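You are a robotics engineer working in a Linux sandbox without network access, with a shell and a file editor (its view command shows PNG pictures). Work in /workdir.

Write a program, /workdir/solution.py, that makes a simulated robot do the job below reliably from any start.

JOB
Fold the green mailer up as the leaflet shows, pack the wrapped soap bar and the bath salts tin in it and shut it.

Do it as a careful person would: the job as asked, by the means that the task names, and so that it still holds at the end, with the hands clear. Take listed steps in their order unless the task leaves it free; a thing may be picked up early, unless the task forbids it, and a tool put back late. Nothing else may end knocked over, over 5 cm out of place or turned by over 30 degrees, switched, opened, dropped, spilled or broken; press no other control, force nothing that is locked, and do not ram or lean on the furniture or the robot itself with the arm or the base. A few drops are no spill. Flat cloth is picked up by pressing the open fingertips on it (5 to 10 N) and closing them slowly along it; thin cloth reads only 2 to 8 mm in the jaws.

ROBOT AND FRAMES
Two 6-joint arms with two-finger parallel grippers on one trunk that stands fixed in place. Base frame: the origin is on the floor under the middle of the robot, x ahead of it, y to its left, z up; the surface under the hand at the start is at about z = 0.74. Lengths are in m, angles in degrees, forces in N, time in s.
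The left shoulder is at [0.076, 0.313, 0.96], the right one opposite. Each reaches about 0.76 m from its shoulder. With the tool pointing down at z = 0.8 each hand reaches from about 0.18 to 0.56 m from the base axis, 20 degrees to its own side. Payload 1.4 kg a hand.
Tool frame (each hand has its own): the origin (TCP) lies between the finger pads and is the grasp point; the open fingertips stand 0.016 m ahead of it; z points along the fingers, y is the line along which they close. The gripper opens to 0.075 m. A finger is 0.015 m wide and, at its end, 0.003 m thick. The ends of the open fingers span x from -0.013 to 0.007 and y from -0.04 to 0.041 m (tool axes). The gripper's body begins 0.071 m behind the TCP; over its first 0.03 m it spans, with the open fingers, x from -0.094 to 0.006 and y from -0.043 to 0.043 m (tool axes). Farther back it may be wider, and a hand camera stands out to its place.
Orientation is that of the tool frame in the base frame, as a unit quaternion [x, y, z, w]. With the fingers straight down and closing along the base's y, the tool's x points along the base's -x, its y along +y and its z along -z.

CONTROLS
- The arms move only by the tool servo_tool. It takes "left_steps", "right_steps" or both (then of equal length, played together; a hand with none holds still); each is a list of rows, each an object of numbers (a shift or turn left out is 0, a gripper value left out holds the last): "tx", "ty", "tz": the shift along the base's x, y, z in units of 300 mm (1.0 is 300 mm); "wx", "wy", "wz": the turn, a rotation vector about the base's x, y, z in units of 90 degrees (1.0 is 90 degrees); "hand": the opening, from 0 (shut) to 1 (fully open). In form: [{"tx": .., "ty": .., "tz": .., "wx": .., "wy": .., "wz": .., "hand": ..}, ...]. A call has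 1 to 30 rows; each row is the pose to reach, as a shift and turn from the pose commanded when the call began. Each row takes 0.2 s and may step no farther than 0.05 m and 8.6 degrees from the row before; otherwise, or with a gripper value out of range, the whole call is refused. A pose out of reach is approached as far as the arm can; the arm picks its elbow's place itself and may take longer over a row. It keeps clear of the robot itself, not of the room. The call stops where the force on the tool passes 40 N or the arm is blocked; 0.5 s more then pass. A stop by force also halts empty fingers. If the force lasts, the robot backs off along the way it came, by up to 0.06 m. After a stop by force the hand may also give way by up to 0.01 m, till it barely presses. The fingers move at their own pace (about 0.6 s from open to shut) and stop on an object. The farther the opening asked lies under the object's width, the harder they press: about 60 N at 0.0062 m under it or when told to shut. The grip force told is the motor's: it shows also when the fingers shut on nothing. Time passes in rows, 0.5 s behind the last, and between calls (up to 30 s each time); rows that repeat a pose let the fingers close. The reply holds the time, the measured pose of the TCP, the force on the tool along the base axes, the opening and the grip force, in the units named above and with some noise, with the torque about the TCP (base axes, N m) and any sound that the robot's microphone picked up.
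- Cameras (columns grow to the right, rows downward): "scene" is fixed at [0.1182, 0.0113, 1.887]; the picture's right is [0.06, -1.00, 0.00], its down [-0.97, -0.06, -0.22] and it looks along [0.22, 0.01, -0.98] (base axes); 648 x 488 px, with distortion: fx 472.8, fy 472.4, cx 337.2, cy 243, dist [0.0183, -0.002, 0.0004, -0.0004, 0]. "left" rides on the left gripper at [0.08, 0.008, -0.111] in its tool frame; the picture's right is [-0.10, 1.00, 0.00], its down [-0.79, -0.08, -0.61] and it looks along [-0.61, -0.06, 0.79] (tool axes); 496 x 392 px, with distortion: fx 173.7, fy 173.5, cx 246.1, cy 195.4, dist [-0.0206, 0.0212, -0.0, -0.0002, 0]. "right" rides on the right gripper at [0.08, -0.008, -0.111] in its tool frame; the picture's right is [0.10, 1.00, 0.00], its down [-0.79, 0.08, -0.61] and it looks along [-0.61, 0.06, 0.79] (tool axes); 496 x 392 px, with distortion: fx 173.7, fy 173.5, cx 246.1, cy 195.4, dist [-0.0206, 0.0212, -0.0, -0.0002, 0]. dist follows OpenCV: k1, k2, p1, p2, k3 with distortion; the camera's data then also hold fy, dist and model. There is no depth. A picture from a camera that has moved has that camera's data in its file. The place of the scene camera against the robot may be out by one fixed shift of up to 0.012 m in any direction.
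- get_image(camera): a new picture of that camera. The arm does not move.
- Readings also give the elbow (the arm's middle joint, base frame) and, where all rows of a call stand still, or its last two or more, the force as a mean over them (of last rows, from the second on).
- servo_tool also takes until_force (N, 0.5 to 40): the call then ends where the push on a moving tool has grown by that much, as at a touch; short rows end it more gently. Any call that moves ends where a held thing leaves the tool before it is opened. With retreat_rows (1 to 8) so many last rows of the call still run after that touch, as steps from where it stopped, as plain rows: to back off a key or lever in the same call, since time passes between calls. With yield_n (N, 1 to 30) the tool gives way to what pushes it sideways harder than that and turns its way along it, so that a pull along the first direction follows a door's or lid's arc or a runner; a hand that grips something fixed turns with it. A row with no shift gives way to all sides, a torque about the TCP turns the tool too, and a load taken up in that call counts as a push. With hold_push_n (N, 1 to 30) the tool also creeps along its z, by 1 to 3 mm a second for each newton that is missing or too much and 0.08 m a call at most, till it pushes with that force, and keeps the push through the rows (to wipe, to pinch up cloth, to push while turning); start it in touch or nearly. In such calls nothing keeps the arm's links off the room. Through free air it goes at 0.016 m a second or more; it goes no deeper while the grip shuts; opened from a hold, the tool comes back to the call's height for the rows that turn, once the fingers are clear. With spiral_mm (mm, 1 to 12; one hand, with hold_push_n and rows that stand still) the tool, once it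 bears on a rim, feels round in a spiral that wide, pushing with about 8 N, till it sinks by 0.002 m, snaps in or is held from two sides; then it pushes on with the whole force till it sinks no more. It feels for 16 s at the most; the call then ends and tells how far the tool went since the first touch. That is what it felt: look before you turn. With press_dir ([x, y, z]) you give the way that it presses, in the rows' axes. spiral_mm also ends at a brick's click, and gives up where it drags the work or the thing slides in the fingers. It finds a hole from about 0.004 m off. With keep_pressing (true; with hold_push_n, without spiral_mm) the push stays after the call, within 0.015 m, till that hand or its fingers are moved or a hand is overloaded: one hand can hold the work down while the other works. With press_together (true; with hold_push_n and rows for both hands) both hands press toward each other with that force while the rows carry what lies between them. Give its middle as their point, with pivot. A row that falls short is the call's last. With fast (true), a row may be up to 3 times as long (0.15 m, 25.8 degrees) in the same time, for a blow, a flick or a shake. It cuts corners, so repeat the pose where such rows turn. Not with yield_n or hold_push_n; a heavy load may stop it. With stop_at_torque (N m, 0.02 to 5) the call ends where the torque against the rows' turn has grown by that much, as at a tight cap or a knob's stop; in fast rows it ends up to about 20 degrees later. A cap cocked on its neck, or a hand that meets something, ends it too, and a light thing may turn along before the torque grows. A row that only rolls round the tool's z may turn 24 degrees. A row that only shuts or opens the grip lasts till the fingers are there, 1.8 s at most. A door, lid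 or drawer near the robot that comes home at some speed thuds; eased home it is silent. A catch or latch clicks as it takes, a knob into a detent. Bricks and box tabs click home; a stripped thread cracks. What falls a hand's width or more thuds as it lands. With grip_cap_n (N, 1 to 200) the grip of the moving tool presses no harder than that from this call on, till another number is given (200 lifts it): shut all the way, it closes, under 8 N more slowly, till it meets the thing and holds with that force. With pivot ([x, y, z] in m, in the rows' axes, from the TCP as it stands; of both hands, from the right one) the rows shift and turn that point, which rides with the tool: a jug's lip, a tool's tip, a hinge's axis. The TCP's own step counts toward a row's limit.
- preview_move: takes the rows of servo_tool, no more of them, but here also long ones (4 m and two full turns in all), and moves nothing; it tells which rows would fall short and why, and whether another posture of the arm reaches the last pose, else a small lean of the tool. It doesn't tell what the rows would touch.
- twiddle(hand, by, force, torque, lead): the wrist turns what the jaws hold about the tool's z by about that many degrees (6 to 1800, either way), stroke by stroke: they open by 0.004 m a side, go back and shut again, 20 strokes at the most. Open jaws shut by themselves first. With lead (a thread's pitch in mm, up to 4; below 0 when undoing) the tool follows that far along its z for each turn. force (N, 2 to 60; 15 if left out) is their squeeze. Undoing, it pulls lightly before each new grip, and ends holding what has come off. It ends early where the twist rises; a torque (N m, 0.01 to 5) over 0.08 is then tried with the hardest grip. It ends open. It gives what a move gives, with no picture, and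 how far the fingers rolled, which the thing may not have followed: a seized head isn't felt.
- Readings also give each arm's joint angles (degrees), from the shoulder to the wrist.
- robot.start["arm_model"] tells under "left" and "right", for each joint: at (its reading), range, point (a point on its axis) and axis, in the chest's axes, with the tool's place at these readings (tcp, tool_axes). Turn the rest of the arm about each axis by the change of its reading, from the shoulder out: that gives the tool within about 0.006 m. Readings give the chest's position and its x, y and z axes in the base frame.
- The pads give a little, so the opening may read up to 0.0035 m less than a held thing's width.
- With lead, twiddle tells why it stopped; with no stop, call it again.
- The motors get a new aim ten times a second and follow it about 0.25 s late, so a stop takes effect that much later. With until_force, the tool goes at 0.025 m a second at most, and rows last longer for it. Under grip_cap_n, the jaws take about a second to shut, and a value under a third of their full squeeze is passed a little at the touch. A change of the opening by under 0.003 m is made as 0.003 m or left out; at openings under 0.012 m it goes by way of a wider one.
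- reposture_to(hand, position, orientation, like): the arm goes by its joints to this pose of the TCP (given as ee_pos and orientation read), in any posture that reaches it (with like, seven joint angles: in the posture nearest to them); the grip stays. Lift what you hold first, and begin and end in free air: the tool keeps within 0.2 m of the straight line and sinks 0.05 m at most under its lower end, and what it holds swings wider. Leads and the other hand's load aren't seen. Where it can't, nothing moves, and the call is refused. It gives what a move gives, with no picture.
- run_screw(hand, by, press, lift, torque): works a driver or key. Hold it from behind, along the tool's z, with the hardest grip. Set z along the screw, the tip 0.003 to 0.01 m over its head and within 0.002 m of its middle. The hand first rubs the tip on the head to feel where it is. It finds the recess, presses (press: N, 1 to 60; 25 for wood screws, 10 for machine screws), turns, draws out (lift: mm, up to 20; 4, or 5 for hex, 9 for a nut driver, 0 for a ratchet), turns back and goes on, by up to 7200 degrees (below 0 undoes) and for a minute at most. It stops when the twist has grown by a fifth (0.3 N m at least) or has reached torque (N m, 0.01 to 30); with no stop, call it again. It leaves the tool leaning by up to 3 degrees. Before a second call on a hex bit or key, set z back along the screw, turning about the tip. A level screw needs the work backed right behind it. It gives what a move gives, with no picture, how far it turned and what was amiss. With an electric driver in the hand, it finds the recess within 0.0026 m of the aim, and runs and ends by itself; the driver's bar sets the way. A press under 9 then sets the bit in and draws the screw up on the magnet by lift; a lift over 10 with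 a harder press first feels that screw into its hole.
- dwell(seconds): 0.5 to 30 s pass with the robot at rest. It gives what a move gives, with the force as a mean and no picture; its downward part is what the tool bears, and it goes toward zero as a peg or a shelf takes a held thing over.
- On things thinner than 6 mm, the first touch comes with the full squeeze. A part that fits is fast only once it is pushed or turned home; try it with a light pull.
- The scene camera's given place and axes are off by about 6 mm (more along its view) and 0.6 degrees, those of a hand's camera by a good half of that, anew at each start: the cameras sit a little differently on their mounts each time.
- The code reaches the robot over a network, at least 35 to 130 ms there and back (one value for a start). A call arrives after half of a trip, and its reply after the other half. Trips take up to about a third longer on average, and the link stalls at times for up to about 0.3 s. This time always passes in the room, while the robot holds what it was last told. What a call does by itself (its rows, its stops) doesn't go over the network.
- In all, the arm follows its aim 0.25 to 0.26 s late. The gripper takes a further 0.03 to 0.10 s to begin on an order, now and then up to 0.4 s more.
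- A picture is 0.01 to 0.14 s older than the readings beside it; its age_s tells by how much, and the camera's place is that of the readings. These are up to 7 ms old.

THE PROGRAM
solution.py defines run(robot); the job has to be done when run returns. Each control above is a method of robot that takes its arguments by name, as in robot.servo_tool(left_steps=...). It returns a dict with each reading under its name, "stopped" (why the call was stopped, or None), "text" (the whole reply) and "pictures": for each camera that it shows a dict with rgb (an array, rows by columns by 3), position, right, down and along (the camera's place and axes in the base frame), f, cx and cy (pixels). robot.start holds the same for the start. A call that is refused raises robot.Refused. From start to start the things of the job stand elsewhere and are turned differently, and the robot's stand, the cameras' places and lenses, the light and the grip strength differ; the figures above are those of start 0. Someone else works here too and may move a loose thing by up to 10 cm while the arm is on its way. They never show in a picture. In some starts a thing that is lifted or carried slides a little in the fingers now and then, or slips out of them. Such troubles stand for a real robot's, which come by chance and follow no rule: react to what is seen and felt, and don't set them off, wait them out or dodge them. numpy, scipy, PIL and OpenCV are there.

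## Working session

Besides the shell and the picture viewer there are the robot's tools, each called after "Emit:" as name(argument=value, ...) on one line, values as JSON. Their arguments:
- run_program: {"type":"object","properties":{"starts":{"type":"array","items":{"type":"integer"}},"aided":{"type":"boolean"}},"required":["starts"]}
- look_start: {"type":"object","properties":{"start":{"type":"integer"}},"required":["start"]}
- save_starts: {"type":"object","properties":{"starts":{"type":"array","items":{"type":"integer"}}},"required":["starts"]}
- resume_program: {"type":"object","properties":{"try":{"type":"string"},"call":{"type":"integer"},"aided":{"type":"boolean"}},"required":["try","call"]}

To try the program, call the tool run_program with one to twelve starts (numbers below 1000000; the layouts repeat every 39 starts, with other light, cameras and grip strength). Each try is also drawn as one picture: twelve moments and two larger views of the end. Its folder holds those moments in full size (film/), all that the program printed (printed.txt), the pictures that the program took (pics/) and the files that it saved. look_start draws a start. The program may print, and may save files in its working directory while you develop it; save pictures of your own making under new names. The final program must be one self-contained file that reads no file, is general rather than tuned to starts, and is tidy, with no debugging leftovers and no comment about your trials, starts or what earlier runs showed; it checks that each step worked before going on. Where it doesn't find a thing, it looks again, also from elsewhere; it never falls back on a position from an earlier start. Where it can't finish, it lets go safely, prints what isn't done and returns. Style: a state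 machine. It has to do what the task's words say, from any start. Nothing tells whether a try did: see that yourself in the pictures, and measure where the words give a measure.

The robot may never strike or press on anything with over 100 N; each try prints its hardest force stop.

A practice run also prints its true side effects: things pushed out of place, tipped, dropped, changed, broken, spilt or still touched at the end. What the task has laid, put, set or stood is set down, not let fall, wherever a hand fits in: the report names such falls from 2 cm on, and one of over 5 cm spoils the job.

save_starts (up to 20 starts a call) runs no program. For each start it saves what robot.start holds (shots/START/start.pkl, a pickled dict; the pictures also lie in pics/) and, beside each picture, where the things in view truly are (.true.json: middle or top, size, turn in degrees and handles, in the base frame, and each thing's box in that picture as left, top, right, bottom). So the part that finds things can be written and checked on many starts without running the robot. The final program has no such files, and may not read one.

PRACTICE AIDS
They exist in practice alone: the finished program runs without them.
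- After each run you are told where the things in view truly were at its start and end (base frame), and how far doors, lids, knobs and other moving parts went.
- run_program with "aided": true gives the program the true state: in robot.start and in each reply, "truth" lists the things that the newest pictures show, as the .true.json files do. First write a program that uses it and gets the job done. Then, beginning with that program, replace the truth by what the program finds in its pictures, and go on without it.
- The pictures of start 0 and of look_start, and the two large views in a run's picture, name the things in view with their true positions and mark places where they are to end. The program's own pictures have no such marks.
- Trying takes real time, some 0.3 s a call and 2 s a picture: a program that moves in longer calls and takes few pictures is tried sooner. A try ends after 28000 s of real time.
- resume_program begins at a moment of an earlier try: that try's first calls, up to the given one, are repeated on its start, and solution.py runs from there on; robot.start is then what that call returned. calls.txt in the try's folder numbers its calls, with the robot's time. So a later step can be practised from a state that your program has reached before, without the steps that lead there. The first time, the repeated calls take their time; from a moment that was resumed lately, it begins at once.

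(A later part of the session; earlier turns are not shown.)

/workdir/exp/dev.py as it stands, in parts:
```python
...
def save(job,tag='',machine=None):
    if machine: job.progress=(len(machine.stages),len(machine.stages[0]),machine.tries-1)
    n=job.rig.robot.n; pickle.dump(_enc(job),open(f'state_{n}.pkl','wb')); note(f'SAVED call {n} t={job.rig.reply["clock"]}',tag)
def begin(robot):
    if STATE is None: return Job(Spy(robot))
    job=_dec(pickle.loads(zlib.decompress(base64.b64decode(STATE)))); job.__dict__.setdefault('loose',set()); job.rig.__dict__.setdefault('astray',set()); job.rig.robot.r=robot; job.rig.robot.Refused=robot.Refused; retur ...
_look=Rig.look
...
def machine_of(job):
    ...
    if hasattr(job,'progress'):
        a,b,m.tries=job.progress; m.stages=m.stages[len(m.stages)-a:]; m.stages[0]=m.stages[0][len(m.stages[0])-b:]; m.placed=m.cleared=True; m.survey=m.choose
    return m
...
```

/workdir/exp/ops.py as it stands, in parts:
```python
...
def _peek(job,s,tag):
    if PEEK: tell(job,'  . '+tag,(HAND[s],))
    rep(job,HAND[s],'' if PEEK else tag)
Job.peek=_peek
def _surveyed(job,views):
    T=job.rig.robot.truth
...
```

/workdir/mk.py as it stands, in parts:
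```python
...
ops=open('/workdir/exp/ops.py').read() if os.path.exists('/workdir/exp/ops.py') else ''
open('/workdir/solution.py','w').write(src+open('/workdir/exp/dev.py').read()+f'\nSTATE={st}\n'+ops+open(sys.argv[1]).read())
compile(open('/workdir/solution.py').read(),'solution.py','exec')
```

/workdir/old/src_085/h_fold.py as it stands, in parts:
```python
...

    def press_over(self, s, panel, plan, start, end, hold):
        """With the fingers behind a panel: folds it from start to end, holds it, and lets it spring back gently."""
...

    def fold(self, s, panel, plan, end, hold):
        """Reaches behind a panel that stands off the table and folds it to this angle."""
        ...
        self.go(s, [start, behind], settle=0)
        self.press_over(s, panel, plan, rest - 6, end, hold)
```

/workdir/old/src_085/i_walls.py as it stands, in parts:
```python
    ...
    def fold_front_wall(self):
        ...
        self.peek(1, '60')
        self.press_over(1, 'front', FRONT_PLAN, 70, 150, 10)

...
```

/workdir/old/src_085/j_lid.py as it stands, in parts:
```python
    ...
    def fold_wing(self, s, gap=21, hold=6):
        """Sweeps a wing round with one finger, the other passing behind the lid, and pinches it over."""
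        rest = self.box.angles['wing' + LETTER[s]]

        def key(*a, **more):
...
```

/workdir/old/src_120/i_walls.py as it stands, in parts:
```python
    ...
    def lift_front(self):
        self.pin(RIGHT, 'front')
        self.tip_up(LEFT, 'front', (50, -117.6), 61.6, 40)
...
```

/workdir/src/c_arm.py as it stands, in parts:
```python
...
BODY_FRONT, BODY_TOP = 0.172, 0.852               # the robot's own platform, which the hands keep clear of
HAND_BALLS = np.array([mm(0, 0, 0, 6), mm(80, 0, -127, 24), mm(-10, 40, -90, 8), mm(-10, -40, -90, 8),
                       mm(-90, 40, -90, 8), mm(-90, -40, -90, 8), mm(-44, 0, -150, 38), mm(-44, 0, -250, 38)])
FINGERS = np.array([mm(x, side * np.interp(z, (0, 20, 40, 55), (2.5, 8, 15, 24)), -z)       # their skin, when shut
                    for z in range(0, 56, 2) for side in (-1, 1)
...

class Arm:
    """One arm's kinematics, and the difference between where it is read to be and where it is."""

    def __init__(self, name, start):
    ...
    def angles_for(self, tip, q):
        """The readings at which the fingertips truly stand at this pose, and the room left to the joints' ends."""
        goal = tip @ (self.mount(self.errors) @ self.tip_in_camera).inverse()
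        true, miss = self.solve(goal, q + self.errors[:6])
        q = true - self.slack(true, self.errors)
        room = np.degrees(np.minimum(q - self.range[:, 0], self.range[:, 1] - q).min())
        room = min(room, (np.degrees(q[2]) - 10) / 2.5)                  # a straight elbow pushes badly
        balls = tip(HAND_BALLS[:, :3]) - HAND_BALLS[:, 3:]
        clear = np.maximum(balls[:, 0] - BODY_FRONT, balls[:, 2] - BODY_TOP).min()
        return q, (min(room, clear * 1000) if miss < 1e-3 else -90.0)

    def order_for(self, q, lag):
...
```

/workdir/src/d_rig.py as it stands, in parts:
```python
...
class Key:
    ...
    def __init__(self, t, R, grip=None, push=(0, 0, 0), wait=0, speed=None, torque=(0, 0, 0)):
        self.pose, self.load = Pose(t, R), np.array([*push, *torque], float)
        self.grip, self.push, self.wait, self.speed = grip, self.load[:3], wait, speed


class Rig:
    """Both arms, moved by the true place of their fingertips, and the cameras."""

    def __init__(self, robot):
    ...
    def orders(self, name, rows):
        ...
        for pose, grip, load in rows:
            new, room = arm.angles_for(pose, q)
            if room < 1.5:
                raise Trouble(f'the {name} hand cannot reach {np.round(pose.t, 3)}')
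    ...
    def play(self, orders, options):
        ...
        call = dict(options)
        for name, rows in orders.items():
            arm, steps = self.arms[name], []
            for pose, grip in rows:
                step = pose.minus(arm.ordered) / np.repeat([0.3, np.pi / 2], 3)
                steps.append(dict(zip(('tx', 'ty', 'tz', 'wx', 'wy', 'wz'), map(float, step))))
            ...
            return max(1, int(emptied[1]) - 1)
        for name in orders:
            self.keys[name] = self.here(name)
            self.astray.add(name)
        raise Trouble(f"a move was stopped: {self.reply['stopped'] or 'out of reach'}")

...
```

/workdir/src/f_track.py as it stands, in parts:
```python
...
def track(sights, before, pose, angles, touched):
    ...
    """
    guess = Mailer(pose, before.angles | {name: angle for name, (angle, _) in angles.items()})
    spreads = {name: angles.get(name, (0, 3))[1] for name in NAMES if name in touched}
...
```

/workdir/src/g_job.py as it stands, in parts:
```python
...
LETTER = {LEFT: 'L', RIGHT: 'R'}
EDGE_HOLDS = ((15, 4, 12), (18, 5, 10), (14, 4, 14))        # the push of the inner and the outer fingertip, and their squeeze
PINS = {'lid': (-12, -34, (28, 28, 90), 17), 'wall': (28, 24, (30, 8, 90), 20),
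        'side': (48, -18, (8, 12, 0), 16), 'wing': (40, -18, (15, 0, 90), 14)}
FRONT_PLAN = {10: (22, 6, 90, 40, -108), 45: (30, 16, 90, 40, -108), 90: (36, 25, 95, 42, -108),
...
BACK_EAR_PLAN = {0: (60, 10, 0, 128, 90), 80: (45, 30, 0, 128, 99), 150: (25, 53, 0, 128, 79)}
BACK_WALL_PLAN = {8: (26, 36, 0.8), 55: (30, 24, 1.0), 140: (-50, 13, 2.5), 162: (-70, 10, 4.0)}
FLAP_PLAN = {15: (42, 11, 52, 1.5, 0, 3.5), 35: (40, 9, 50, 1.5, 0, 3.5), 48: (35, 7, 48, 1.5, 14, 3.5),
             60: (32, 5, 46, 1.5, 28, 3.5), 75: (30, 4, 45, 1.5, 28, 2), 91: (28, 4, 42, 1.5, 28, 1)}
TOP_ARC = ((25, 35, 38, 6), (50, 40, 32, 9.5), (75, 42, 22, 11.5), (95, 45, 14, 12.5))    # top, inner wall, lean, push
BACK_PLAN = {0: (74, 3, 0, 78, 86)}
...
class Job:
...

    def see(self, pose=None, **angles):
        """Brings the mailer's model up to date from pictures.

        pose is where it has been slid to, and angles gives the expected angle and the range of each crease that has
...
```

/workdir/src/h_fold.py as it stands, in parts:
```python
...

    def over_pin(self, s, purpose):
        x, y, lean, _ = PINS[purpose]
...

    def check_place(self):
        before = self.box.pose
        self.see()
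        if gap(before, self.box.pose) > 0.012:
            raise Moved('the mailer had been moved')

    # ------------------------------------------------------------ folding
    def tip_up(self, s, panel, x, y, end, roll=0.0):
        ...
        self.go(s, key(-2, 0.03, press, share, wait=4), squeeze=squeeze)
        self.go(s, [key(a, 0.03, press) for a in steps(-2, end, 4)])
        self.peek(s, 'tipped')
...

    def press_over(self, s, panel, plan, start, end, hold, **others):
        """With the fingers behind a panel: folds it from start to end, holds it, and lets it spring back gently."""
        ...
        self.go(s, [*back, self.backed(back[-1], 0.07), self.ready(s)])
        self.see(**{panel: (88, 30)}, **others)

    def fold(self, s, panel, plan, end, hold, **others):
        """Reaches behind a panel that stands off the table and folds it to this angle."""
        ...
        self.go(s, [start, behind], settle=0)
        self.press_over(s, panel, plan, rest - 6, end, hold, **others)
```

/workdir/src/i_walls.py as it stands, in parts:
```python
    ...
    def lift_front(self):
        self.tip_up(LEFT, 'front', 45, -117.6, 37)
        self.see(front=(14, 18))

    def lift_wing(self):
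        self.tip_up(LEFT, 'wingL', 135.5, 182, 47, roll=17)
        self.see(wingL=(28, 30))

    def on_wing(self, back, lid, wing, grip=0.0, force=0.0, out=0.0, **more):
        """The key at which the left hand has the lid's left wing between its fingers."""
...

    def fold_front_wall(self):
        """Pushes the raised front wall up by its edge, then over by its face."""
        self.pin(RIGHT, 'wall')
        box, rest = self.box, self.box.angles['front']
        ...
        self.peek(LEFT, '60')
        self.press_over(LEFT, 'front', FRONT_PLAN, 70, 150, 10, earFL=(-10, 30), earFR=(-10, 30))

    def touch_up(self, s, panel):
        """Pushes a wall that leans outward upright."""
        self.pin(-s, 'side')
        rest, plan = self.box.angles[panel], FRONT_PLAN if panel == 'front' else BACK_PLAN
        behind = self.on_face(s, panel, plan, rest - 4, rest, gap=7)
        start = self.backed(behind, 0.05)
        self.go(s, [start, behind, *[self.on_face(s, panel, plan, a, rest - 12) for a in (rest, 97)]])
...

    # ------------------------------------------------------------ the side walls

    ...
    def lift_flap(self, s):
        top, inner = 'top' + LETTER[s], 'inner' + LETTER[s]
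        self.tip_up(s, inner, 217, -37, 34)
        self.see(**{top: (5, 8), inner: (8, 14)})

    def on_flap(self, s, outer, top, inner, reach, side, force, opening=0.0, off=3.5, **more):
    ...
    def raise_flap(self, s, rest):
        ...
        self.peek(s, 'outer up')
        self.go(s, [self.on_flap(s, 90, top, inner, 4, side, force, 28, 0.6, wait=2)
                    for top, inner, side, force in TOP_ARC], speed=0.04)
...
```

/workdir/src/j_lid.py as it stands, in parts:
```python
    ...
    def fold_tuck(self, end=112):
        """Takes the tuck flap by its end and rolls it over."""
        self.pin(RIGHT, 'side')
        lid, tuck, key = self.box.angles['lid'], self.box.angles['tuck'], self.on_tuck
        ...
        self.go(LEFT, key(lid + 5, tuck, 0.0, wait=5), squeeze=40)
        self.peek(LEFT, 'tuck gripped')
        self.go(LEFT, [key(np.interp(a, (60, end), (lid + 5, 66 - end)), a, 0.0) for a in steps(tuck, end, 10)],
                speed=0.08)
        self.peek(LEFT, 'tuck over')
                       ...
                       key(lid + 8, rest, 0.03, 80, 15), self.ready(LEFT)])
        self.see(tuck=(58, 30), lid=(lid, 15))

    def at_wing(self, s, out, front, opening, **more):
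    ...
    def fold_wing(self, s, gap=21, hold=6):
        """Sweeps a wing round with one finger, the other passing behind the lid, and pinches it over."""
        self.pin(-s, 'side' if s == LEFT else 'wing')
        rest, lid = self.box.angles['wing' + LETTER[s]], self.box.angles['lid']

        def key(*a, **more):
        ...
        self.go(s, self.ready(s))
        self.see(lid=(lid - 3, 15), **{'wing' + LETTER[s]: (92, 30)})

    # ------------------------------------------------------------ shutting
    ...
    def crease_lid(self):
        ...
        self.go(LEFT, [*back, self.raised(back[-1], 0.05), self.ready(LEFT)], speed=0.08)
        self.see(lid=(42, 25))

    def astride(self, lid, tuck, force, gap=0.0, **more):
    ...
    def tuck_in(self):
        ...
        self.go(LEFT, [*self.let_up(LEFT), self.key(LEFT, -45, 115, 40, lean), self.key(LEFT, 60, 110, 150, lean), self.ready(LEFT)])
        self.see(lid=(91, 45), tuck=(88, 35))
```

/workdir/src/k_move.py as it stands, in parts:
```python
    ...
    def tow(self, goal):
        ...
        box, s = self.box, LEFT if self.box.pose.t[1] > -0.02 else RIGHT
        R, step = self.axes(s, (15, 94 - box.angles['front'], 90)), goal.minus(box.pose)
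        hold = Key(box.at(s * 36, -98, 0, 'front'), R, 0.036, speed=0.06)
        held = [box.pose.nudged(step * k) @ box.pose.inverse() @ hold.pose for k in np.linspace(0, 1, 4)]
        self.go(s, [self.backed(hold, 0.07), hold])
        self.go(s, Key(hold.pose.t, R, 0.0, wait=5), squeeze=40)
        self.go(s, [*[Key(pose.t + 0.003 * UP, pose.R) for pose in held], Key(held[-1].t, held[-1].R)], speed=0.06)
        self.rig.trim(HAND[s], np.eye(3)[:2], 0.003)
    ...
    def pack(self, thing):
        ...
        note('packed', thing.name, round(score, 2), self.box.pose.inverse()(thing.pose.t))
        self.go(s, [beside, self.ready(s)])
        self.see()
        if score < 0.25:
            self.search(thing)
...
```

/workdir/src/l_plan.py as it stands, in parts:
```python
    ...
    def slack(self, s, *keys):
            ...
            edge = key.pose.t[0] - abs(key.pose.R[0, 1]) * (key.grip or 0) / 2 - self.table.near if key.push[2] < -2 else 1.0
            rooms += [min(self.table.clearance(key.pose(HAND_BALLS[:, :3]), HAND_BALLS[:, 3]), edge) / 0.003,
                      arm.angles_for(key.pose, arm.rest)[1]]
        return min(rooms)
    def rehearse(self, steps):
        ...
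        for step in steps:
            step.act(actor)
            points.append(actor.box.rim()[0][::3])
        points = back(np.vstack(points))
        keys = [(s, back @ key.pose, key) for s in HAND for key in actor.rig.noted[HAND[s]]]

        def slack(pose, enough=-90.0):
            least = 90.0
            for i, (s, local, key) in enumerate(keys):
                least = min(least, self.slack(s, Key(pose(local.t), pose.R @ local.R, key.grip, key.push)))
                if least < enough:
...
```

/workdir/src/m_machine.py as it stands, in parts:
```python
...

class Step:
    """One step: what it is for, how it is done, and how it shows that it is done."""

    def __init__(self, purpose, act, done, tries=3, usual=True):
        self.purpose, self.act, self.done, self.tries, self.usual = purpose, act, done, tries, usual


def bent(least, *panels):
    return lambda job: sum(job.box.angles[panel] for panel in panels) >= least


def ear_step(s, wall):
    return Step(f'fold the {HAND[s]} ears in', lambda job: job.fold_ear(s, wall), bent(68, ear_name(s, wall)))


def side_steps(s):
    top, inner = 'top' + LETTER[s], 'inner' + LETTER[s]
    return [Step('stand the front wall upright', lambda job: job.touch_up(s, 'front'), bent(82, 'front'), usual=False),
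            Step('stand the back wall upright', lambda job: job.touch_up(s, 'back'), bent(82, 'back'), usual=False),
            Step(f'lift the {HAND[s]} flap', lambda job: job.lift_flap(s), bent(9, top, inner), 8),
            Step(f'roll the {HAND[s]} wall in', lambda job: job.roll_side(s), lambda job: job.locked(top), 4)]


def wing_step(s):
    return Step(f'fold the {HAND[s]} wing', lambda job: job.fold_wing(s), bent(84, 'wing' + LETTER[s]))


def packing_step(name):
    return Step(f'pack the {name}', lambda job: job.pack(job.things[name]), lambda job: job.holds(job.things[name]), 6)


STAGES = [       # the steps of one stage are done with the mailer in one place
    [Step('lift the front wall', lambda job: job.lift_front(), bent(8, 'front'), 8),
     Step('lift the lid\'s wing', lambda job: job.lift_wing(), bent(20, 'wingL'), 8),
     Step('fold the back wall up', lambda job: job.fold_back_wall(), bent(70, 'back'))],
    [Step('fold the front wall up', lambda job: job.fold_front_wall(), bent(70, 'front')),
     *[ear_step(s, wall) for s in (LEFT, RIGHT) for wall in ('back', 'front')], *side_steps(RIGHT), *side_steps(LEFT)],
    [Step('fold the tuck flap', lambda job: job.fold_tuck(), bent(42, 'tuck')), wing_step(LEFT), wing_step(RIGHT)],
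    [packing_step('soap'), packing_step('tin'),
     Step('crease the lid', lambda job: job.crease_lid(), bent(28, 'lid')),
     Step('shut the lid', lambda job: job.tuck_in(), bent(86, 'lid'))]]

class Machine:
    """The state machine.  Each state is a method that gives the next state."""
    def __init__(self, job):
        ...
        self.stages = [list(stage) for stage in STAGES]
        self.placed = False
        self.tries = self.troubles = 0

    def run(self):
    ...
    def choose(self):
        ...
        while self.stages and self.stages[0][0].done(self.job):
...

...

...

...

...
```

```bash
cd /workdir && cp -r src old/src_121 && cat > tmp/ed122.py <<'EOF'
exec(open('/workdir/tmp/sub.py').read())
# (d) room with the ordered pose and the open fingers
sub('src/c_arm.py', '''HAND_BALLS = np.array([mm(0, 0, 0, 6), mm(80, 0, -127, 24), mm(-10, 40, -90, 8), mm(-10, -40, -90, 8),
                       mm(-90, 40, -90, 8), mm(-90, -40, -90, 8), mm(-44, 0, -150, 38), mm(-44, 0, -250, 38)])
''','''HAND_BALLS = np.array([mm(0, 2, 0, 6), mm(0, -2, 0, 6), mm(-10, 16, -55, 8), mm(-10, -16, -55, 8), mm(80, 0, -127, 24),
                       mm(-10, 40, -90, 8), mm(-10, -40, -90, 8), mm(-90, 40, -90, 8), mm(-90, -40, -90, 8),
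                       mm(-44, 0, -150, 38), mm(-44, 0, -250, 38)])
''')
sub('src/c_arm.py', '''

class Arm:''','''

def hand_balls(tip, grip):
    """The middles and radii of balls that outline a hand with its fingertips at this pose."""
    middles = HAND_BALLS[:, :3].copy()
    middles[:4, 1] += np.sign(middles[:4, 1]) * (grip or 0) / 2
    return tip(middles), HAND_BALLS[:, 3]


class Arm:''')
sub('src/c_arm.py', '''        """The readings at which the fingertips truly stand at this pose, and the room left to the joints' ends."""''',
'''        """The readings at which the fingertips truly stand at this pose, or None if it is out of reach."""''')
sub('src/c_arm.py', '''        q = true - self.slack(true, self.errors)
        room = np.degrees(np.minimum(q - self.range[:, 0], self.range[:, 1] - q).min())
        room = min(room, (np.degrees(q[2]) - 10) / 2.5)                  # a straight elbow pushes badly
        balls = tip(HAND_BALLS[:, :3]) - HAND_BALLS[:, 3:]
        clear = np.maximum(balls[:, 0] - BODY_FRONT, balls[:, 2] - BODY_TOP).min()
        return q, (min(room, clear * 1000) if miss < 1e-3 else -90.0)
''','''        return true - self.slack(true, self.errors) if miss < 1e-3 else None

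    def room(self, q, grip, load):
        """What is left, with and without the order for this load: degrees to the joints' ends or mm to the platform."""
        if q is None:
            return -90.0
        rooms = []
        for angles in (q, q + self.give(q, load)) if load.any() else (q,):
            middles, radii = hand_balls(self.chain(angles)[0] @ TIP, grip)
            rooms += [np.degrees(np.minimum(angles - self.range[:, 0], self.range[:, 1] - angles).min()),
                      (np.degrees(angles[2]) - 10) / 2.5,                # a straight elbow pushes badly
                      1000 * (np.maximum(middles[:, 0] - BODY_FRONT, middles[:, 2] - BODY_TOP) - radii).min()]
        return min(rooms)
''')
sub('src/d_rig.py','''            new, room = arm.angles_for(pose, q)
            if room < 1.5:''','''            new = arm.angles_for(pose, q)
            if arm.room(new, grip, load) < 0.5:''')
sub('src/d_rig.py','''        for name, rows in orders.items():
            arm = self.arms[name]
            arm.ordered = rows[int(short[1]) - 1][0] if short else arm.reading(self.reply)
''','''        for name, arm in self.arms.items():
            if name in orders or f'{name} hand' in (self.reply['stopped'] or ''):
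                arm.ordered = orders[name][int(short[1]) - 1][0] if short and name in orders else arm.reading(self.reply)
''')
sub('src/d_rig.py','''        for name in orders:
            self.keys[name] = self.here(name)
            self.astray.add(name)
''','''        self.keys, self.astray = {name: self.here(name) for name in SIDES}, set(SIDES)
''')
sub('src/l_plan.py','''            rooms += [min(self.table.clearance(key.pose(HAND_BALLS[:, :3]), HAND_BALLS[:, 3]), edge) / 0.003,
                      arm.angles_for(key.pose, arm.rest)[1]]''','''            rooms += [min(self.table.clearance(*hand_balls(key.pose, key.grip)), edge) / 0.003,
                      arm.room(arm.angles_for(key.pose, arm.rest), key.grip, key.load)]''')
sub('src/l_plan.py','''            step.act(actor)
            points''','''            step.act(actor)
            actor.box = actor.box.folded(**{name: angle for name, (angle, _) in step.outcome.items()})
            points''')
sub('src/l_plan.py','''        keys = [(s, back @ key.pose, key) for s in HAND for key in actor.rig.noted[HAND[s]]]
''','''        keys = [(s, key.carried(back)) for s in HAND for key in actor.rig.noted[HAND[s]]]
''')
sub('src/l_plan.py','''            for i, (s, local, key) in enumerate(keys):
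                least = min(least, self.slack(s, Key(pose(local.t), pose.R @ local.R, key.grip, key.push)))''','''            for i, (s, key) in enumerate(keys):
                least = min(least, self.slack(s, key.carried(pose)))''')
sub('src/d_rig.py','''        self.grip, self.push, self.wait, self.speed = grip, self.load[:3], wait, speed
''','''        self.grip, self.push, self.wait, self.speed = grip, self.load[:3], wait, speed

    def carried(self, by):
        """This key, shifted and turned by a pose."""
        return Key(by(self.pose.t), by.R @ self.pose.R, self.grip, by.R @ self.push, self.wait, self.speed, by.R @ self.load[3:])
''')
sub('src/l_plan.py','''    def see(self, pose=None, **angles):
        self.box = self.box.folded(**{name: expected for name, (expected, _) in angles.items()})
''','''    def see(self, *_):
        pass
''')
# (a)
sub('src/g_job.py','EDGE_HOLDS = ((15, 4, 12), (18, 5, 10), (14, 4, 14)) ','EDGE_HOLDS = ((14, 4, 14), (16, 4, 17), (17, 5, 13)) ')
sub('src/h_fold.py',"self.go(s, [key(a, 0.03, press) for a in steps(-2, end, 4)])","self.go(s, [key(a, 0.03, press, speed=0.06) for a in steps(-2, end, 5)])")
# the hold on the front wall
sub('src/g_job.py','''PINS = {'lid': (-12, -34, (28, 28, 90), 17), 'wall': (28, 24, (30, 8, 90), 20),
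        'side': (48, -18, (8, 12, 0), 16), 'wing': (40, -18, (15, 0, 90), 14)}''',
'''PINS = {'back': (-12, -34, (28, 28, 90), 17), 'front': (28, 24, (30, 8, 90), 20)}     # by wall: place, lean, push''')
s=open('src/h_fold.py').read()
a=s.index("    def over_pin(self"); b=s.index("    def check_place(self")
s=s[:a]+'''    def pin(self, s, wall):
        """Holds the base down with the shut fingers of this hand, out of the way of the wall that is to be folded."""
        self.unpin()
        x, y, lean, force = PINS[wall]
        over = self.key(s, max(x, 10) + 5, min(y, 0) - 12, 100, lean)
        self.pinned = (s, wall, over)
        self.go(s, [over, self.key(s, x, y, 40, lean), self.key(s, x, y, 12, lean),
                    self.key(s, x, y, 3, lean, speed=0.04), self.key(s, x, y, 1, lean, push=-force * UP, wait=1)],
                squeeze=40)
        self.check_place()

    def on_front(self, s, angle, grip, **more):
        """The key at which a hand has the front wall between its fingers."""
        return Key(self.box.folded(front=angle).at(s * 40, -98, 0, 'front'), self.axes(s, (15, 90 - angle, 90)), grip, **more)

    def take_front(self, s):
        rest = self.box.angles['front']
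        astride = self.on_front(s, rest, 0.036, speed=0.06)
        self.go(s, [self.backed(astride, 0.07), astride])
        self.go(s, self.on_front(s, rest, 0.0, wait=5), squeeze=40)
        self.check_board(s, 'front wall')

    def check_board(self, s, name):
        if not self.gripping(s, 0.0005, 0.004):
            raise Moved(f'the {name} is not in the fingers')

    def steady(self, s):
        """Holds the front wall upright with this hand, and presses it on the table."""
        if not self.pinned or self.pinned[:2] != (s, None):
            self.unpin()
            self.take_front(s)
            self.pinned = (s, None, self.backed(self.on_front(s, 88, 0.036), 0.07))
            self.go(s, [self.on_front(s, 91, 0.0, push=-4 * UP, speed=0.04), self.on_front(s, 91, 0.0, push=-15 * UP, wait=1)])
            self.box = self.box.folded(front=90.0)
            self.check_place()

    def unpin(self):
        """Takes the hand that holds the mailer down away."""
        if self.pinned:
            (s, _, over), self.pinned = self.pinned, None
            eased, lifted = self.let_up(s)
            eased.grip, eased.wait = over.grip, 2 * bool(over.grip)
            self.go(s, [eased, lifted, over, self.ready(s)])

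'''+s[b:]
s=s.replace("def press_over(self, s, panel, plan, start, end, hold, **others):","def press_over(self, s, panel, plan, start, end, hold):")
s=s.replace("        self.see(**{panel: (88, 30)}, **others)\n","")
s=s.replace("def fold(self, s, panel, plan, end, hold, **others):","def fold(self, s, panel, plan, end, hold):").replace("rest - 6, end, hold, **others)","rest - 6, end, hold)")
open('src/h_fold.py','w').write(s)
sub('src/k_move.py','''        R, step = self.axes(s, (15, 94 - box.angles['front'], 90)), goal.minus(box.pose)
        hold = Key(box.at(s * 36, -98, 0, 'front'), R, 0.036, speed=0.06)
        held = [box.pose.nudged(step * k) @ box.pose.inverse() @ hold.pose for k in np.linspace(0, 1, 4)]
        self.go(s, [self.backed(hold, 0.07), hold])
        self.go(s, Key(hold.pose.t, R, 0.0, wait=5), squeeze=40)
''','''        hold, step = self.on_front(s, box.angles['front'], 0.0).pose, goal.minus(box.pose)
        held = [box.pose.nudged(step * k) @ box.pose.inverse() @ hold for k in np.linspace(0, 1, 4)]
        self.take_front(s)
''')
# walls
s=open('src/i_walls.py').read()
s=s.replace("        self.see(front=(14, 18))\n","").replace("        self.see(wingL=(28, 30))\n","")
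a=s.index("    def on_wing(self"); b=s.index("    def fold_front_wall(self")
s=s[:a]+'''    def on_wing(self, back, lid, wing, grip=0.0, force=0.0, pull=0.0, out=0.0, **more):
        """The key at which the left hand has the lid's left wing between its fingers."""
        box, slant = self.box.folded(back=back, lid=lid, wingL=wing), -14
        R = aim(box.way(cos(slant), sin(slant), 0, 'wingL'), box.way(0, -1, 0, 'wingL'))
        return Key(box.at(-99, 180, 0, 'wingL') - R[:, 2] * out / 1000, R, grip, box.way(0, pull, force, 'back'), **more)

    def fold_back_wall(self):
        """Takes the lid by its raised wing and folds the back wall over with it, the lid staying upright."""
        self.pin(RIGHT, 'back')
        key, (back, lid, rest) = self.on_wing, (self.box.angles[name] for name in ('back', 'lid', 'wingL'))
        steep, wing = max(lid, 22 - back), max(rest, np.interp(back + lid, (10, 40), (36, 10)))
        low = min(steep, lid + 6)

        def nearing(angle, grip, out=0.0, **more):
            early = key(back, steep, wing, grip, out=out, **more)
            early.pose.t += key(back, angle, wing).pose.t - key(back, steep, wing).pose.t
            return early

        entry = nearing(low, 0.028, 45, speed=0.08)
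        entry.pose.t += self.box.at(-144, 180, -2, 'wingL') - self.box.folded(wingL=wing).at(-144, 180, 0, 'wingL')
        self.go(LEFT, [nearing(steep, 0.028, 75), entry, nearing(low, 0.028, speed=0.05)])
        self.peek(LEFT, 'astride')
        self.go(LEFT, [nearing(low + (steep - low) * k, grip, speed=0.02, wait=wait)
                       for k, grip, wait in ((0.1, 0.016, 2), (0.5, 0.007, 0), (1, 0.0, 5))], squeeze=60)
        self.peek(LEFT, 'gripped')
        self.check_board(LEFT, 'wing')
        self.go(LEFT, [key(a, angle, wing, 0.0, force, pull) for a in steps(max(back, 0) + 8, 162, 8)
                       for angle, wing, force, pull in [between(BACK_WALL_PLAN, a)]], speed=0.08)
        self.rig.trim('left', self.box.folded(back=162).way(0, 0, 1, 'back')[None], most=0.02)
        self.peek(LEFT, 'back over')
        self.rig.wait(12)
        self.go(LEFT, [key(a, np.interp(a, (88, 162), (-24, -70)), 10, 0.0,
                           np.interp(a, (88, 162), (0, 2))) for a in steps(150, 88, 10)], speed=0.08)
        self.go(LEFT, [key(88, -24, 10, 0.04, wait=3), key(88, -24, 15, 0.04, out=55),
                       self.key(LEFT, 220, 60, 150, (50, 0, 20)), self.ready(LEFT)])

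'''+s[b:]
s=s.replace("self.pin(RIGHT, 'wall')","self.pin(RIGHT, 'front')").replace("70, 150, 10, earFL=(-10, 30), earFR=(-10, 30))","70, 150, 10)")
a=s.index("    def touch_up(self"); b=s.index("    # ------------------------------------------------------------ the side walls")
s=s[:a]+'''    def touch_up(self, s):
        """Pushes the back wall upright where it leans outward."""
        rest = self.box.angles['back']
        behind = self.on_face(s, 'back', BACK_PLAN, rest - 4, rest, gap=7)
        start = self.backed(behind, 0.05)
        self.go(s, [start, behind, *[self.on_face(s, 'back', BACK_PLAN, a, rest - 12) for a in (rest, 97)]])
        self.rig.trim(HAND[s], self.box.way(0, 1)[None], most=0.006)
        self.peek(s, 'touch up')
        self.go(s, [behind, start, self.ready(s)])
        self.box = self.box.folded(back=86.0)

'''+s[b:]
s=s.replace('''        self.pin(-s, 'side')
        plan = FRONT_EAR_PLAN if wall == 'front' else BACK_EAR_PLAN
        self.fold(s, ear_name(s, wall), plan, 156, 5, **{wall: (self.box.angles[wall] - 3, 15)})
''','''        self.steady(-s)
        self.fold(s, ear_name(s, wall), FRONT_EAR_PLAN if wall == 'front' else BACK_EAR_PLAN, 156, 5)
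''')
s=s.replace('''        top, inner = 'top' + LETTER[s], 'inner' + LETTER[s]
        self.tip_up(s, inner, 217, -37, 34)
        self.see(**{top: (5, 8), inner: (8, 14)})
''','''        self.tip_up(s, 'inner' + LETTER[s], 217, -37, 38)
''')
s=s.replace('''        self.pin(-s, 'side')
        wall = [''','''        self.steady(-s)
        if self.box.angles['back'] < 83:
            self.touch_up(s)
        wall = [''')
s=s.replace('''            self.see()
        else:
            self.see(**dict.fromkeys(wall, (55, 55)))
''','')
s=s.replace("self.on_flap(s, 90, top, inner, 4, side, force, 28, 0.6, wait=2)","self.on_flap(s, 90, top, inner, 5, side, force, 28, 0.6, wait=2)")
open('src/i_walls.py','w').write(s)
sub('src/g_job.py',"BACK_WALL_PLAN = {8: (26, 36, 0.8), 55: (30, 24, 1.0), 140: (-50, 13, 2.5), 162: (-70, 10, 4.0)}",
"""BACK_WALL_PLAN = {8: (14, 36, 0.5, 3), 24: (0, 34, 1.0, 2), 50: (-8, 26, 1.7, 0.5), 90: (-14, 18, 2.1, 0),      # lid, wing, push, pull
                  140: (-52, 13, 3.0, 0), 162: (-70, 10, 4.0, 0)}""")
sub('src/g_job.py',"TOP_ARC = ((25, 35, 38, 6), (50, 40, 32, 9.5), (75, 42, 22, 11.5), (95, 45, 14, 12.5))","TOP_ARC = ((20, 32, 40, 6), (36, 36, 36, 9.5), (55, 40, 30, 11), (78, 42, 22, 12), (95, 45, 14, 12.5))")
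sub('src/g_job.py',"91: (28, 4, 42, 1.5, 28, 1)}","91: (26, 5, 42, 1.5, 28, 1)}")
# lid
s=open('src/j_lid.py').read()
s=s.replace("self.pin(RIGHT, 'side')","self.steady(RIGHT)").replace("self.pin(-s, 'side' if s == LEFT else 'wing')","self.steady(-s)")
s=s.replace("        self.peek(LEFT, 'tuck gripped')\n","        self.peek(LEFT, 'tuck gripped')\n        self.check_board(LEFT, 'tuck flap')\n")
s=s.replace("        self.see(tuck=(58, 30), lid=(lid, 15))\n","").replace("        self.see(lid=(lid - 3, 15), **{'wing' + LETTER[s]: (92, 30)})\n","")
s=s.replace("        rest, lid = self.box.angles['wing' + LETTER[s]], self.box.angles['lid']\n","        rest = self.box.angles['wing' + LETTER[s]]\n")
s=s.replace("        self.see(lid=(42, 25))\n","").replace("        self.see(lid=(91, 45), tuck=(88, 35))","")
open('src/j_lid.py','w').write(s)
sub('src/k_move.py','''        self.go(s, [beside, self.ready(s)])
        self.see()
''','''        self.go(s, [beside, self.ready(s)])
''')
# tracker
s=open('src/f_track.py').read()
a=s.index("    guess = Mailer(pose, before.angles | {name: angle")
s=s[:a]+'''    expected = {name: (before.angles[name], 3) for name in NAMES if name in touched} | angles
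    spreads, found = {name: within for name, (_, within) in expected.items()}, []

    def score(mailer):
        surprise = sum(min(4, 2 * ((mailer.angles[name] - angle) / within) ** 2) for name, (angle, within) in expected.items())
        return sum(sight.agreement(mailer)[0] for sight in sights) - surprise

    def vary(mailer, name, trials):
        return max((mailer.folded(**{name: trial}) for trial in (mailer.angles[name], *trials)), key=score)

    hoped = before.folded(**{name: angle for name, (angle, _) in angles.items()})
    for guess in (hoped, before) if angles else (before,):
        likely = likely_pose(sights[-1], Mailer(pose, guess.angles))
        for start in (pose, likely) if gap(pose, likely) > 0.008 else (pose,):
            for sight in sights:
                sight.view.pose = sight.told
            mailer = refine(sights, Mailer(start, guess.angles), spreads, (8, 6, 4))
            for name in sorted(angles, key=NAMES.index):
                (angle, within), was = angles[name], before.angles[name]
                mailer = vary(mailer, name, np.arange(min(angle - within, was - 5), max(angle + within, was + 5), 3))
            mailer = refine(sights, mailer, spreads, (4, 3, 2))
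            for name in sorted(expected, key=NAMES.index) if angles else ():
                mailer = vary(mailer, name, mailer.angles[name] + np.r_[-15, -10, -6, -3, 3, 6, 10, 15])
            mailer = refine(sights, mailer, spreads, (2, 2, 2))
            found.append((score(mailer), np.concatenate([sight.agreement(mailer)[1] for sight in sights]).mean(), mailer))
    _, share, mailer = max(found, key=lambda fit: fit[0])
    return mailer, share
'''
open('src/f_track.py','w').write(s)
# machine
s=open('src/m_machine.py').read()
a=s.index("class Step:"); b=s.index("class Machine:")
s=s[:a]+'''class Step:
    """One step: what it is for, how it is done, and how it shows that it is done.

    needs is a step whose result it builds on, and outcome gives the expected angle and the range of each crease it bends.
    """

    def __init__(self, purpose, act, done, tries=4, needs=None, **outcome):
        self.purpose, self.act, self.done, self.tries, self.needs, self.outcome = purpose, act, done, tries, needs, outcome


def bent(least, *panels):
    return lambda job: sum(job.box.angles[panel] for panel in panels) >= least


def ear_step(s, wall):
    ear = ear_name(s, wall)
    return Step(f'fold the {HAND[s]} ears in', lambda job: job.fold_ear(s, wall), bent(68, ear), **{ear: (88, 30)})


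def side_steps(s):
    outer, top, inner = (name + LETTER[s] for name in ('outer', 'top', 'inner'))
    lift = Step(f'lift the {HAND[s]} flap', lambda job: job.lift_flap(s), bent(9, outer, top, inner), 8,
                **{top: (2, 4), inner: (12, 14)})
    return [lift, Step(f'roll the {HAND[s]} wall in', lambda job: job.roll_side(s), lambda job: job.locked(top), 5, lift,
                       **{outer: (85, 30), top: (90, 10), inner: (90, 40)})]


def wing_step(s):
    wing = 'wing' + LETTER[s]
    return Step(f'fold the {HAND[s]} wing', lambda job: job.fold_wing(s), bent(84, wing), **{wing: (92, 30)})


def packing_step(name):
    return Step(f'pack the {name}', lambda job: job.pack(job.things[name]), lambda job: job.holds(job.things[name]), 6)


LIFT_FRONT = Step('lift the front wall', lambda job: job.lift_front(), bent(8, 'front'), 8, front=(14, 18))
LIFT_WING = Step("lift the lid's wing", lambda job: job.lift_wing(), bent(20, 'wingL', 'back'), 8, wingL=(28, 30))
STAGES = [       # the steps of one stage are done with the mailer in one place
    [LIFT_FRONT, LIFT_WING,
     Step('fold the back wall up', lambda job: job.fold_back_wall(), lambda job: job.box.angles['back'] > 72 > 72 + job.box.angles['lid'],
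          5, LIFT_WING, back=(86, 25), lid=(-30, 25), wingL=(24, 24), earBL=(-20, 30), earBR=(-20, 30))],
    [Step('fold the front wall up', lambda job: job.fold_front_wall(), bent(70, 'front'), 4, LIFT_FRONT,
          front=(88, 30), earFL=(-10, 30), earFR=(-10, 30)),
     *[ear_step(s, wall) for s in (LEFT, RIGHT) for wall in ('back', 'front')], *side_steps(RIGHT), *side_steps(LEFT)],
    [Step('fold the tuck flap', lambda job: job.fold_tuck(), bent(42, 'tuck'), tuck=(58, 30)), wing_step(LEFT), wing_step(RIGHT)],
    [packing_step('soap'), packing_step('tin'),
     Step('crease the lid', lambda job: job.crease_lid(), bent(28, 'lid'), lid=(42, 25)),
     Step('shut the lid', lambda job: job.tuck_in(), bent(86, 'lid'), lid=(91, 45), tuck=(88, 35))]]


'''+s[b:]
s=s.replace('''        self.placed = False
        self.tries = self.troubles = 0
''','''        self.placed = self.cleared = False
        self.tries = collections.Counter()
        self.outcome, self.troubles = {}, 0
''')
s=s.replace('''            self.stages[0].pop(0)
            self.tries = 0
''','''            self.stages[0].pop(0)
''')
s=s.replace('''        if self.tries >= self.stages[0][0].tries:
''','''        steps = self.stages[0]
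        if steps[0].needs and not steps[0].needs.done(self.job):
            steps.insert(0, steps[0].needs)
        if self.tries[steps[0]] >= steps[0].tries:
''')
s=s.replace("        rest = [later for later in rest if later.usual]\n","")
a=s.index("    def work(self):"); b=s.index("    def finish(self):")
s=s[:a]+'''    def work(self):
        step = self.stages[0][0]
        self.job.attempt, self.outcome = self.tries[step], step.outcome
        note('STEP', step.purpose, self.tries[step] + 1)
        save(self.job, machine=self)
        self.tries[step] += 1
        step.act(self.job)
        return self.inspect

    def inspect(self):
        """Looks at what the last step has made of the mailer."""
        job = self.job
        job.see(**{name: hope for name, hope in self.outcome.items() if not job.locked(name)})
        self.outcome = {}
        return self.choose if self.cleared else self.clear

    def recover(self):
        self.job.withdraw()
        if self.job.table is None:
            return self.survey
        following = self.inspect()
        for thing in self.job.things.values():
            if not self.job.holds(thing):
                self.job.search(thing)
        return following

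'''+s[b:]
open('src/m_machine.py','w').write(s)
sub('exp/dev.py',"job.progress=(len(machine.stages),len(machine.stages[0]),machine.tries-1)","job.progress=(len(machine.stages),machine.stages[0][0].purpose,[st.purpose for st in machine.stages[0]].count(machine.stages[0][0].purpose),machine.tries[machine.stages[0][0]])")
sub('exp/dev.py',"""        a,b,m.tries=job.progress; m.stages=m.stages[len(m.stages)-a:]; m.stages[0]=m.stages[0][len(m.stages[0])-b:]; m.placed=m.cleared=True; m.survey=m.choose""",
"""        if len(job.progress)==3: a=job.progress[0]; m.stages=m.stages[len(m.stages)-a:]; job.pinned=job.pinned and (job.pinned[0],job.pinned[1],job.raised(job.rig.here(HAND[job.pinned[0]]),0.09))
        else:
            a,p,c,t=job.progress; m.stages=m.stages[len(m.stages)-a:]; I=[i for i,st in enumerate(m.stages[0]) if st.purpose==p]
            if I: m.stages[0]=m.stages[0][I[-c]:]; m.tries[m.stages[0][0]]=t
        m.placed=m.cleared=True; m.survey=m.choose""")
EOF
python3 tmp/ed122.py && head -20 src/a_geo.py && grep -n "angles_for\|HAND_BALLS" src/*.py tmp/drym.py && cat tmp/drym.py mk.py
```

```text
import itertools
import re

import numpy as np
import cv2
from scipy.ndimage import median_filter, minimum_filter1d
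from scipy.optimize import least_squares
from scipy.spatial.transform import Rotation

TABLE = 0.740                 # height of the table top
CARD = 0.002                  # thickness of the board
SIDES = ('left', 'right')
UP = np.array([0.0, 0.0, 1.0])
DOWN = np.diag([-1.0, 1.0, -1.0])      # fingers straight down, camera toward the robot


class Trouble(Exception):
    """A step did not work."""


src/c_arm.py:9:HAND_BALLS = np.array([mm(0, 2, 0, 6), mm(0, -2, 0, 6), mm(-10, 16, -55, 8), mm(-10, -16, -55, 8), mm(80, 0, -127, 24),
src/c_arm.py:19:    middles = HAND_BALLS[:, :3].copy()
src/c_arm.py:21:    return tip(middles), HAND_BALLS[:, 3]
src/c_arm.py:99:    def angles_for(self, tip, q):
src/d_rig.py:74:            new = arm.angles_for(pose, q)
src/l_plan.py:14:                      arm.room(arm.angles_for(key.pose, arm.rest), key.grip, key.load)]
"""drym.py start [quiet]: the whole machine without the robot, on a surveyed layout"""
import sys; S=int(sys.argv[1]); QUIET=len(sys.argv)>2
sys.argv=['dry.py','/workdir/tmp/empty.py','/workdir/runs/017_start8/state_49.pkl']
open('/workdir/tmp/empty.py','w').write('def main(job): pass\n')
_p=print
def print(*a,**k):
    s=' '.join(map(str,a))
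    if not QUIET or '!!!' in s or s.startswith(('PLACE','TROUBLE','GIVE','Done','Not','time','drag','aside')): _p(s)
exec(open('/workdir/tmp/dry.py').read().replace("exec(open('/workdir/exp/ops.py')","#"))
import time
old=job; job=Job.__new__(Job); job.__dict__.update(old.__dict__); job.things={'soap': Thing('soap', LEFT, 0.046), 'tin': Thing('tin', RIGHT, 0.051)}; job.pinned=None; job.rig.gains={}; job.attempt=0; job.loose=set(); job.rig.astray=set()
for a in job.rig.arms.values(): a.rest=a.solve(Pose((0.33,a.side*0.18,0.86),DOWN),a.q)[0]
fs=sorted(glob.glob(f'/workdir/runs/*_start{S}/state_*.pkl'),key=lambda f:(-int(f.split('/')[3][:3]),int(f.split('_')[-1][:-4])))
st=next((j for j in (_dec(pickle.load(open(f,'rb'))) for f in fs if int(f.split('/')[3][:3])>86) if getattr(j,'table',None) is not None and not hasattr(j,'progress')),None)
if st: job.box,job.table,job.things=st.box,st.table,st.things
else:
    V,B,T_,shift=survey(S); balance(V,B); job.box=B
    for th in job.things.values(): th.find(V)
    job.table=Table(V,B,job.things.values())
Job.survey=nothing; Job.search=nothing; Job.check_grip=nothing
Thing.fit=lambda self,v,near,*a: (0.8,self.pose)
def _dsee(self,pose=None,**k):
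    self.box=Mailer(pose or self.box.pose,self.box.angles|{n:v[0] for n,v in k.items()})
    if pose is not None: print('drag',self.box.pose.t[:2],round(self.box.yaw),'clear',round(1000*self.table.clearance(self.box.rim()[0])))
Job.see=_dsee
_dn=Job.draw_near
def dn(self,thing,toward):
    _dn(self,thing,toward); thing.pose=Pose(thing.pose.t+0.12*unit(toward-thing.pose.t),thing.pose.R); print('aside: slid',thing.name,thing.pose.t)
Job.draw_near=dn
_st=Job.seat_tabs
def st_(self,s):
    self.rig.clicks=0; _st(self,s); return True
Job.seat_tabs=st_; Job.gripping=lambda *a: True; Job.missed=lambda *a: 0.0
t0=time.time(); Machine(job).run(); print('time',round(T[0]),'cpu',round(time.time()-t0))
#!/usr/bin/env python3
"""mk.py exp.py [state.pkl] : builds a development solution.py"""
import sys,glob,base64,zlib,os
src=''.join(open(f).read() for f in sorted(glob.glob('/workdir/src/[a-y]_*.py')))
st='None' if len(sys.argv)<3 else repr(base64.b64encode(zlib.compress(open(sys.argv[2],'rb').read())).decode())
ops=open('/workdir/exp/ops.py').read() if os.path.exists('/workdir/exp/ops.py') else ''
open('/workdir/solution.py','w').write(src+open('/workdir/exp/dev.py').read()+f'\nSTATE={st}\n'+ops+open(sys.argv[1]).read())
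compile(open('/workdir/solution.py').read(),'solution.py','exec')
```

```bash
cd /workdir && cat > tmp/ed.py <<'EOF'
exec(open('/workdir/tmp/sub.py').read())
sub('src/a_geo.py','import itertools\n','import collections\nimport itertools\n')
sub('src/m_machine.py',"lambda job: job.box.angles['back'] > 72 > 72 + job.box.angles['lid'],\n          5, LIFT_WING, back","\n          lambda job: job.box.angles['back'] > 72 and job.box.angles['lid'] < 0, 5, LIFT_WING,\n          back")
sub('src/m_machine.py',"job.fold_back_wall(), \n","job.fold_back_wall(),\n")
sub('mk.py',"st='None' if len(sys.argv)<3 else repr(base64.b64encode(zlib.compress(open(sys.argv[2],'rb').read())).decode())",
"st='None' if len(sys.argv)<3 else repr([base64.b64encode(zlib.compress(open(f,'rb').read())).decode() for f in sys.argv[2:]])")
sub('exp/dev.py',"job=_dec(pickle.loads(zlib.decompress(base64.b64decode(STATE)))); job.__dict__","job=min((_dec(pickle.loads(zlib.decompress(base64.b64decode(S)))) for S in STATE),key=lambda j:abs(j.rig.reply['clock']-robot.start['clock'])+1000*np.abs(np.subtract(j.rig.reply['left_ee_pos'],robot.start['left_ee_pos'])).sum()); job.__dict__")
sub('exp/ops.py',"""    rep(job,HAND[s],'' if PEEK else tag)
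""","""    rep(job,HAND[s],'' if PEEK else tag)
    if job.pinned and job.pinned[0]!=s: rep(job,HAND[-s],'PIN')
""")
EOF
python3 tmp/ed.py; export OMP_NUM_THREADS=1 OPENBLAS_NUM_THREADS=1; (python3 -u tmp/drym.py 0 q > tmp/d0.txt 2>&1 &  python3 -u tmp/drym.py 1 q > tmp/d1.txt 2>&1; wait); grep -v "^drag\|^aside" tmp/d0.txt tmp/d1.txt | cut -c1-200 | tail -30; cat rl
```

```text
tmp/d0.txt:time 0
tmp/d0.txt:Traceback (most recent call last):
tmp/d0.txt:  File "/workdir/tmp/drym.py", line 34, in <module>
tmp/d0.txt:    t0=time.time(); Machine(job).run(); print('time',round(T[0]),'cpu',round(time.time()-t0))
tmp/d0.txt:                    ~~~~~~~~~~~~~~~~^^
tmp/d0.txt:  File "<string>", line 2017, in run
tmp/d0.txt:  File "<string>", line 2034, in clear
tmp/d0.txt:  File "<string>", line 1806, in put_aside
tmp/d0.txt:  File "<string>", line 1761, in pick
tmp/d0.txt:  File "<string>", line 1748, in hover
tmp/d0.txt:  File "<string>", line 1183, in go
tmp/d0.txt:  File "<string>", line 22, in move
tmp/d0.txt:ValueError: too many values to unpack (expected 2)
tmp/d1.txt:time 0
tmp/d1.txt:Traceback (most recent call last):
tmp/d1.txt:  File "/workdir/tmp/drym.py", line 34, in <module>
tmp/d1.txt:    t0=time.time(); Machine(job).run(); print('time',round(T[0]),'cpu',round(time.time()-t0))
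tmp/d1.txt:                    ~~~~~~~~~~~~~~~~^^
tmp/d1.txt:  File "<string>", line 2017, in run
tmp/d1.txt:  File "<string>", line 2034, in clear
tmp/d1.txt:  File "<string>", line 1806, in put_aside
tmp/d1.txt:  File "<string>", line 1761, in pick
tmp/d1.txt:  File "<string>", line 1748, in hover
tmp/d1.txt:  File "<string>", line 1183, in go
tmp/d1.txt:  File "<string>", line 22, in move
tmp/d1.txt:ValueError: too many values to unpack (expected 2)
#!/bin/bash
# rl dir [from] [n]: very compact log of peeks: tag, angles, tip place and error
sed -n "/${2:-.}/,\$p" $1/log.txt | grep -v "^SAVED\|^search\|^blank\|^calibrated\|^  File\|^    [a-z~^]\|^Traceback" | sed -E 's/ +/ /g; s/M \[([^,]*), ([^,]*),[^]]*\] yaw ([-0-9.]*)/\1,\2,\3/; s/ tilt 0 / /; s/ tip \[[^]]*\]//; s/\[ /[/g; s/ \]/]/g; s/ [0-9.]+s at / /; s/; the commanded.*//' | sed -E "s/ (${DROP:-zzz})\*?=[-0-9()+]+//g" | sed -E 's/(err \[[^]]*\]) \[[^]]*\] F/\1 F/' | awk '/^ \[[0-9]+\] (left|right) box/ {sub(/^ \[[0-9]+\] (left|right) box/,""); printf " |%s",$0; next} {printf "\n%s",$0} END{print ""}' | cut -c1-${W:-230} | head -${3:-60}
```

```bash
cd /workdir && cat tmp/dry.py
```

```text
"""dry.py exp.py state.pkl : runs main(job) without the robot; prints reach room and clearances per move"""
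exec(open('/workdir/tmp/plan.py').read())
src=open('/workdir/exp/dev.py').read()
exec(src[:src.index('_look=Rig.look')].replace("with open('log.txt','a') as f: builtins.print(*a,file=f)","print(*a)"))
DRY=True
job=_dec(pickle.load(open(sys.argv[2],'rb')))
for n in SIDES: ARMS[n]=job.rig.arms[n]
def nothing(*a,**k): return None
sync=obs=tell=rep=save=nothing; Job.peek=nothing
def arm_points(name,q,opening):
    arm=job.rig.arms[name]; _,P,A=arm.chain(q+arm.errors[:6])
    fore=unit(P[2]-P[3]); n=np.cross(A[3],fore); n*=np.sign(n[2]); el=P[2]+0.06*n-0.06*fore
    C=np.array(_cyl(P[4],P[4]-0.06*A[4],0.031)+_cyl(P[3]-0.036*A[3],P[3]+0.036*A[3],0.031)+_cyl(P[3],P[4],0.028)+_cyl(P[3],el,0.032)+_cyl(el,P[2],0.045)+_cyl(P[2]-0.05*A[2],P[2]+0.05*A[2],0.035)+_cyl(P[2],P[1],0.035))
    return arm.tip_pose(q)(cloud(opening)),C
cmd={n:(job.rig.arms[n].q+job.rig.arms[n].give(job.rig.arms[n].q,job.rig.keys[n].load),job.rig.width(n)) for n in SIDES}
T=[0.0]
def move(self,speed=0.15,settle=1,squeeze=None,**paths):
    paths={n:p if isinstance(p,list) else [p] for n,p in paths.items()}; rows=self.rows(paths,speed)
    N=len(next(iter(rows.values()))); T[0]+=0.2*(N+settle)+0.6; worst={n:{} for n in paths}; rm={n:(99,0) for n in paths}; gap=(99,0)
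    for i in range(N):
        for n in paths:
            arm=self.arms[n]; pose,g,push=rows[n][i]; q_,r=arm.angles_for(pose,arm.q); rm[n]=min(rm[n],(r,i)); arm.q=q_ if r>-8 else arm.q
            if 'VERB' in globals(): print(i,n[0],np.round(np.degrees(q_)),round(r))
            cmd[n]=(arm.q+arm.give(arm.q,push),cmd[n][1] if g is None else g); self.reply[n+'_width']=cmd[n][1]
            if job.box is not None:
                H,C=arm_points(n,arm.q,cmd[n][1]); P=np.vstack([H[cloud(cmd[n][1])[:,2]<-TIPZ],C])
                for k in NAMES[1:]:
                    if job.box.panels[k](OUTLINE[k])[:,2].max()>TABLE+0.004: worst[n][k]=min(worst[n].get(k,(99,0)),(pdist(P,job.box,k).min(),i))
                worst[n]['table']=min(worst[n].get('table',(99,0)),((P[:,2].min()-TABLE)*1000,i))
        if i%2==0 or i==N-1:
            A,B=(np.vstack(arm_points(n,*cmd[n]))[::2] for n in SIDES)
            gap=min(gap,(cKDTree(A).query(B,distance_upper_bound=0.1)[0].min()*1000,i))
            A,B=(np.vstack(arm_points(n,self.arms[n].q,cmd[n][1]))[::2] for n in SIDES)
            gap=min(gap,(cKDTree(A).query(B,distance_upper_bound=0.1)[0].min()*1000+0.01,i))
    for n,p in paths.items():
        self.keys[n]=p[-1]; f=sys._getframe(1)
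        while f.f_code.co_name in('go','<lambda>'): f=f.f_back
        if rm[n][0]<8 or gap[0]<35 or min([v[0] for v in worst[n].values()]+[9])<8: print(f'{f.f_code.co_name}:{f.f_lineno} {n[0]} rows {N} room {rm[n][0]:.0f}@{rm[n][1]}'+(' !!!' if rm[n][0]<3 else ''),f'arm {gap[0]:.0f}@{gap[1]}'+(' !!!' if gap[0]<30 else '') if gap[0]<60 else '',' '.join(f'{k}{v[0]:.0f}@{v[1]}' for k,v in sorted(worst[n].items(),key=lambda kv:kv[1]) if v[0]<8))
TIPZ=0.022
Rig.move=move; Rig.trim=nothing; Rig.wait=nothing;  Rig.look=nothing
exec(open('/workdir/exp/ops.py').read().replace('Job.peek=_peek','').replace('Job.see=','_see=').replace('def obs(','def _obs('))
def _dsee(self,**k): self.box=self.box.folded(**{n:v[0] for n,v in k.items()})
Job.see=_dsee
exec(compile(open(sys.argv[1]).read(),sys.argv[1],'exec'))
main(job); print('time',round(T[0]))
```

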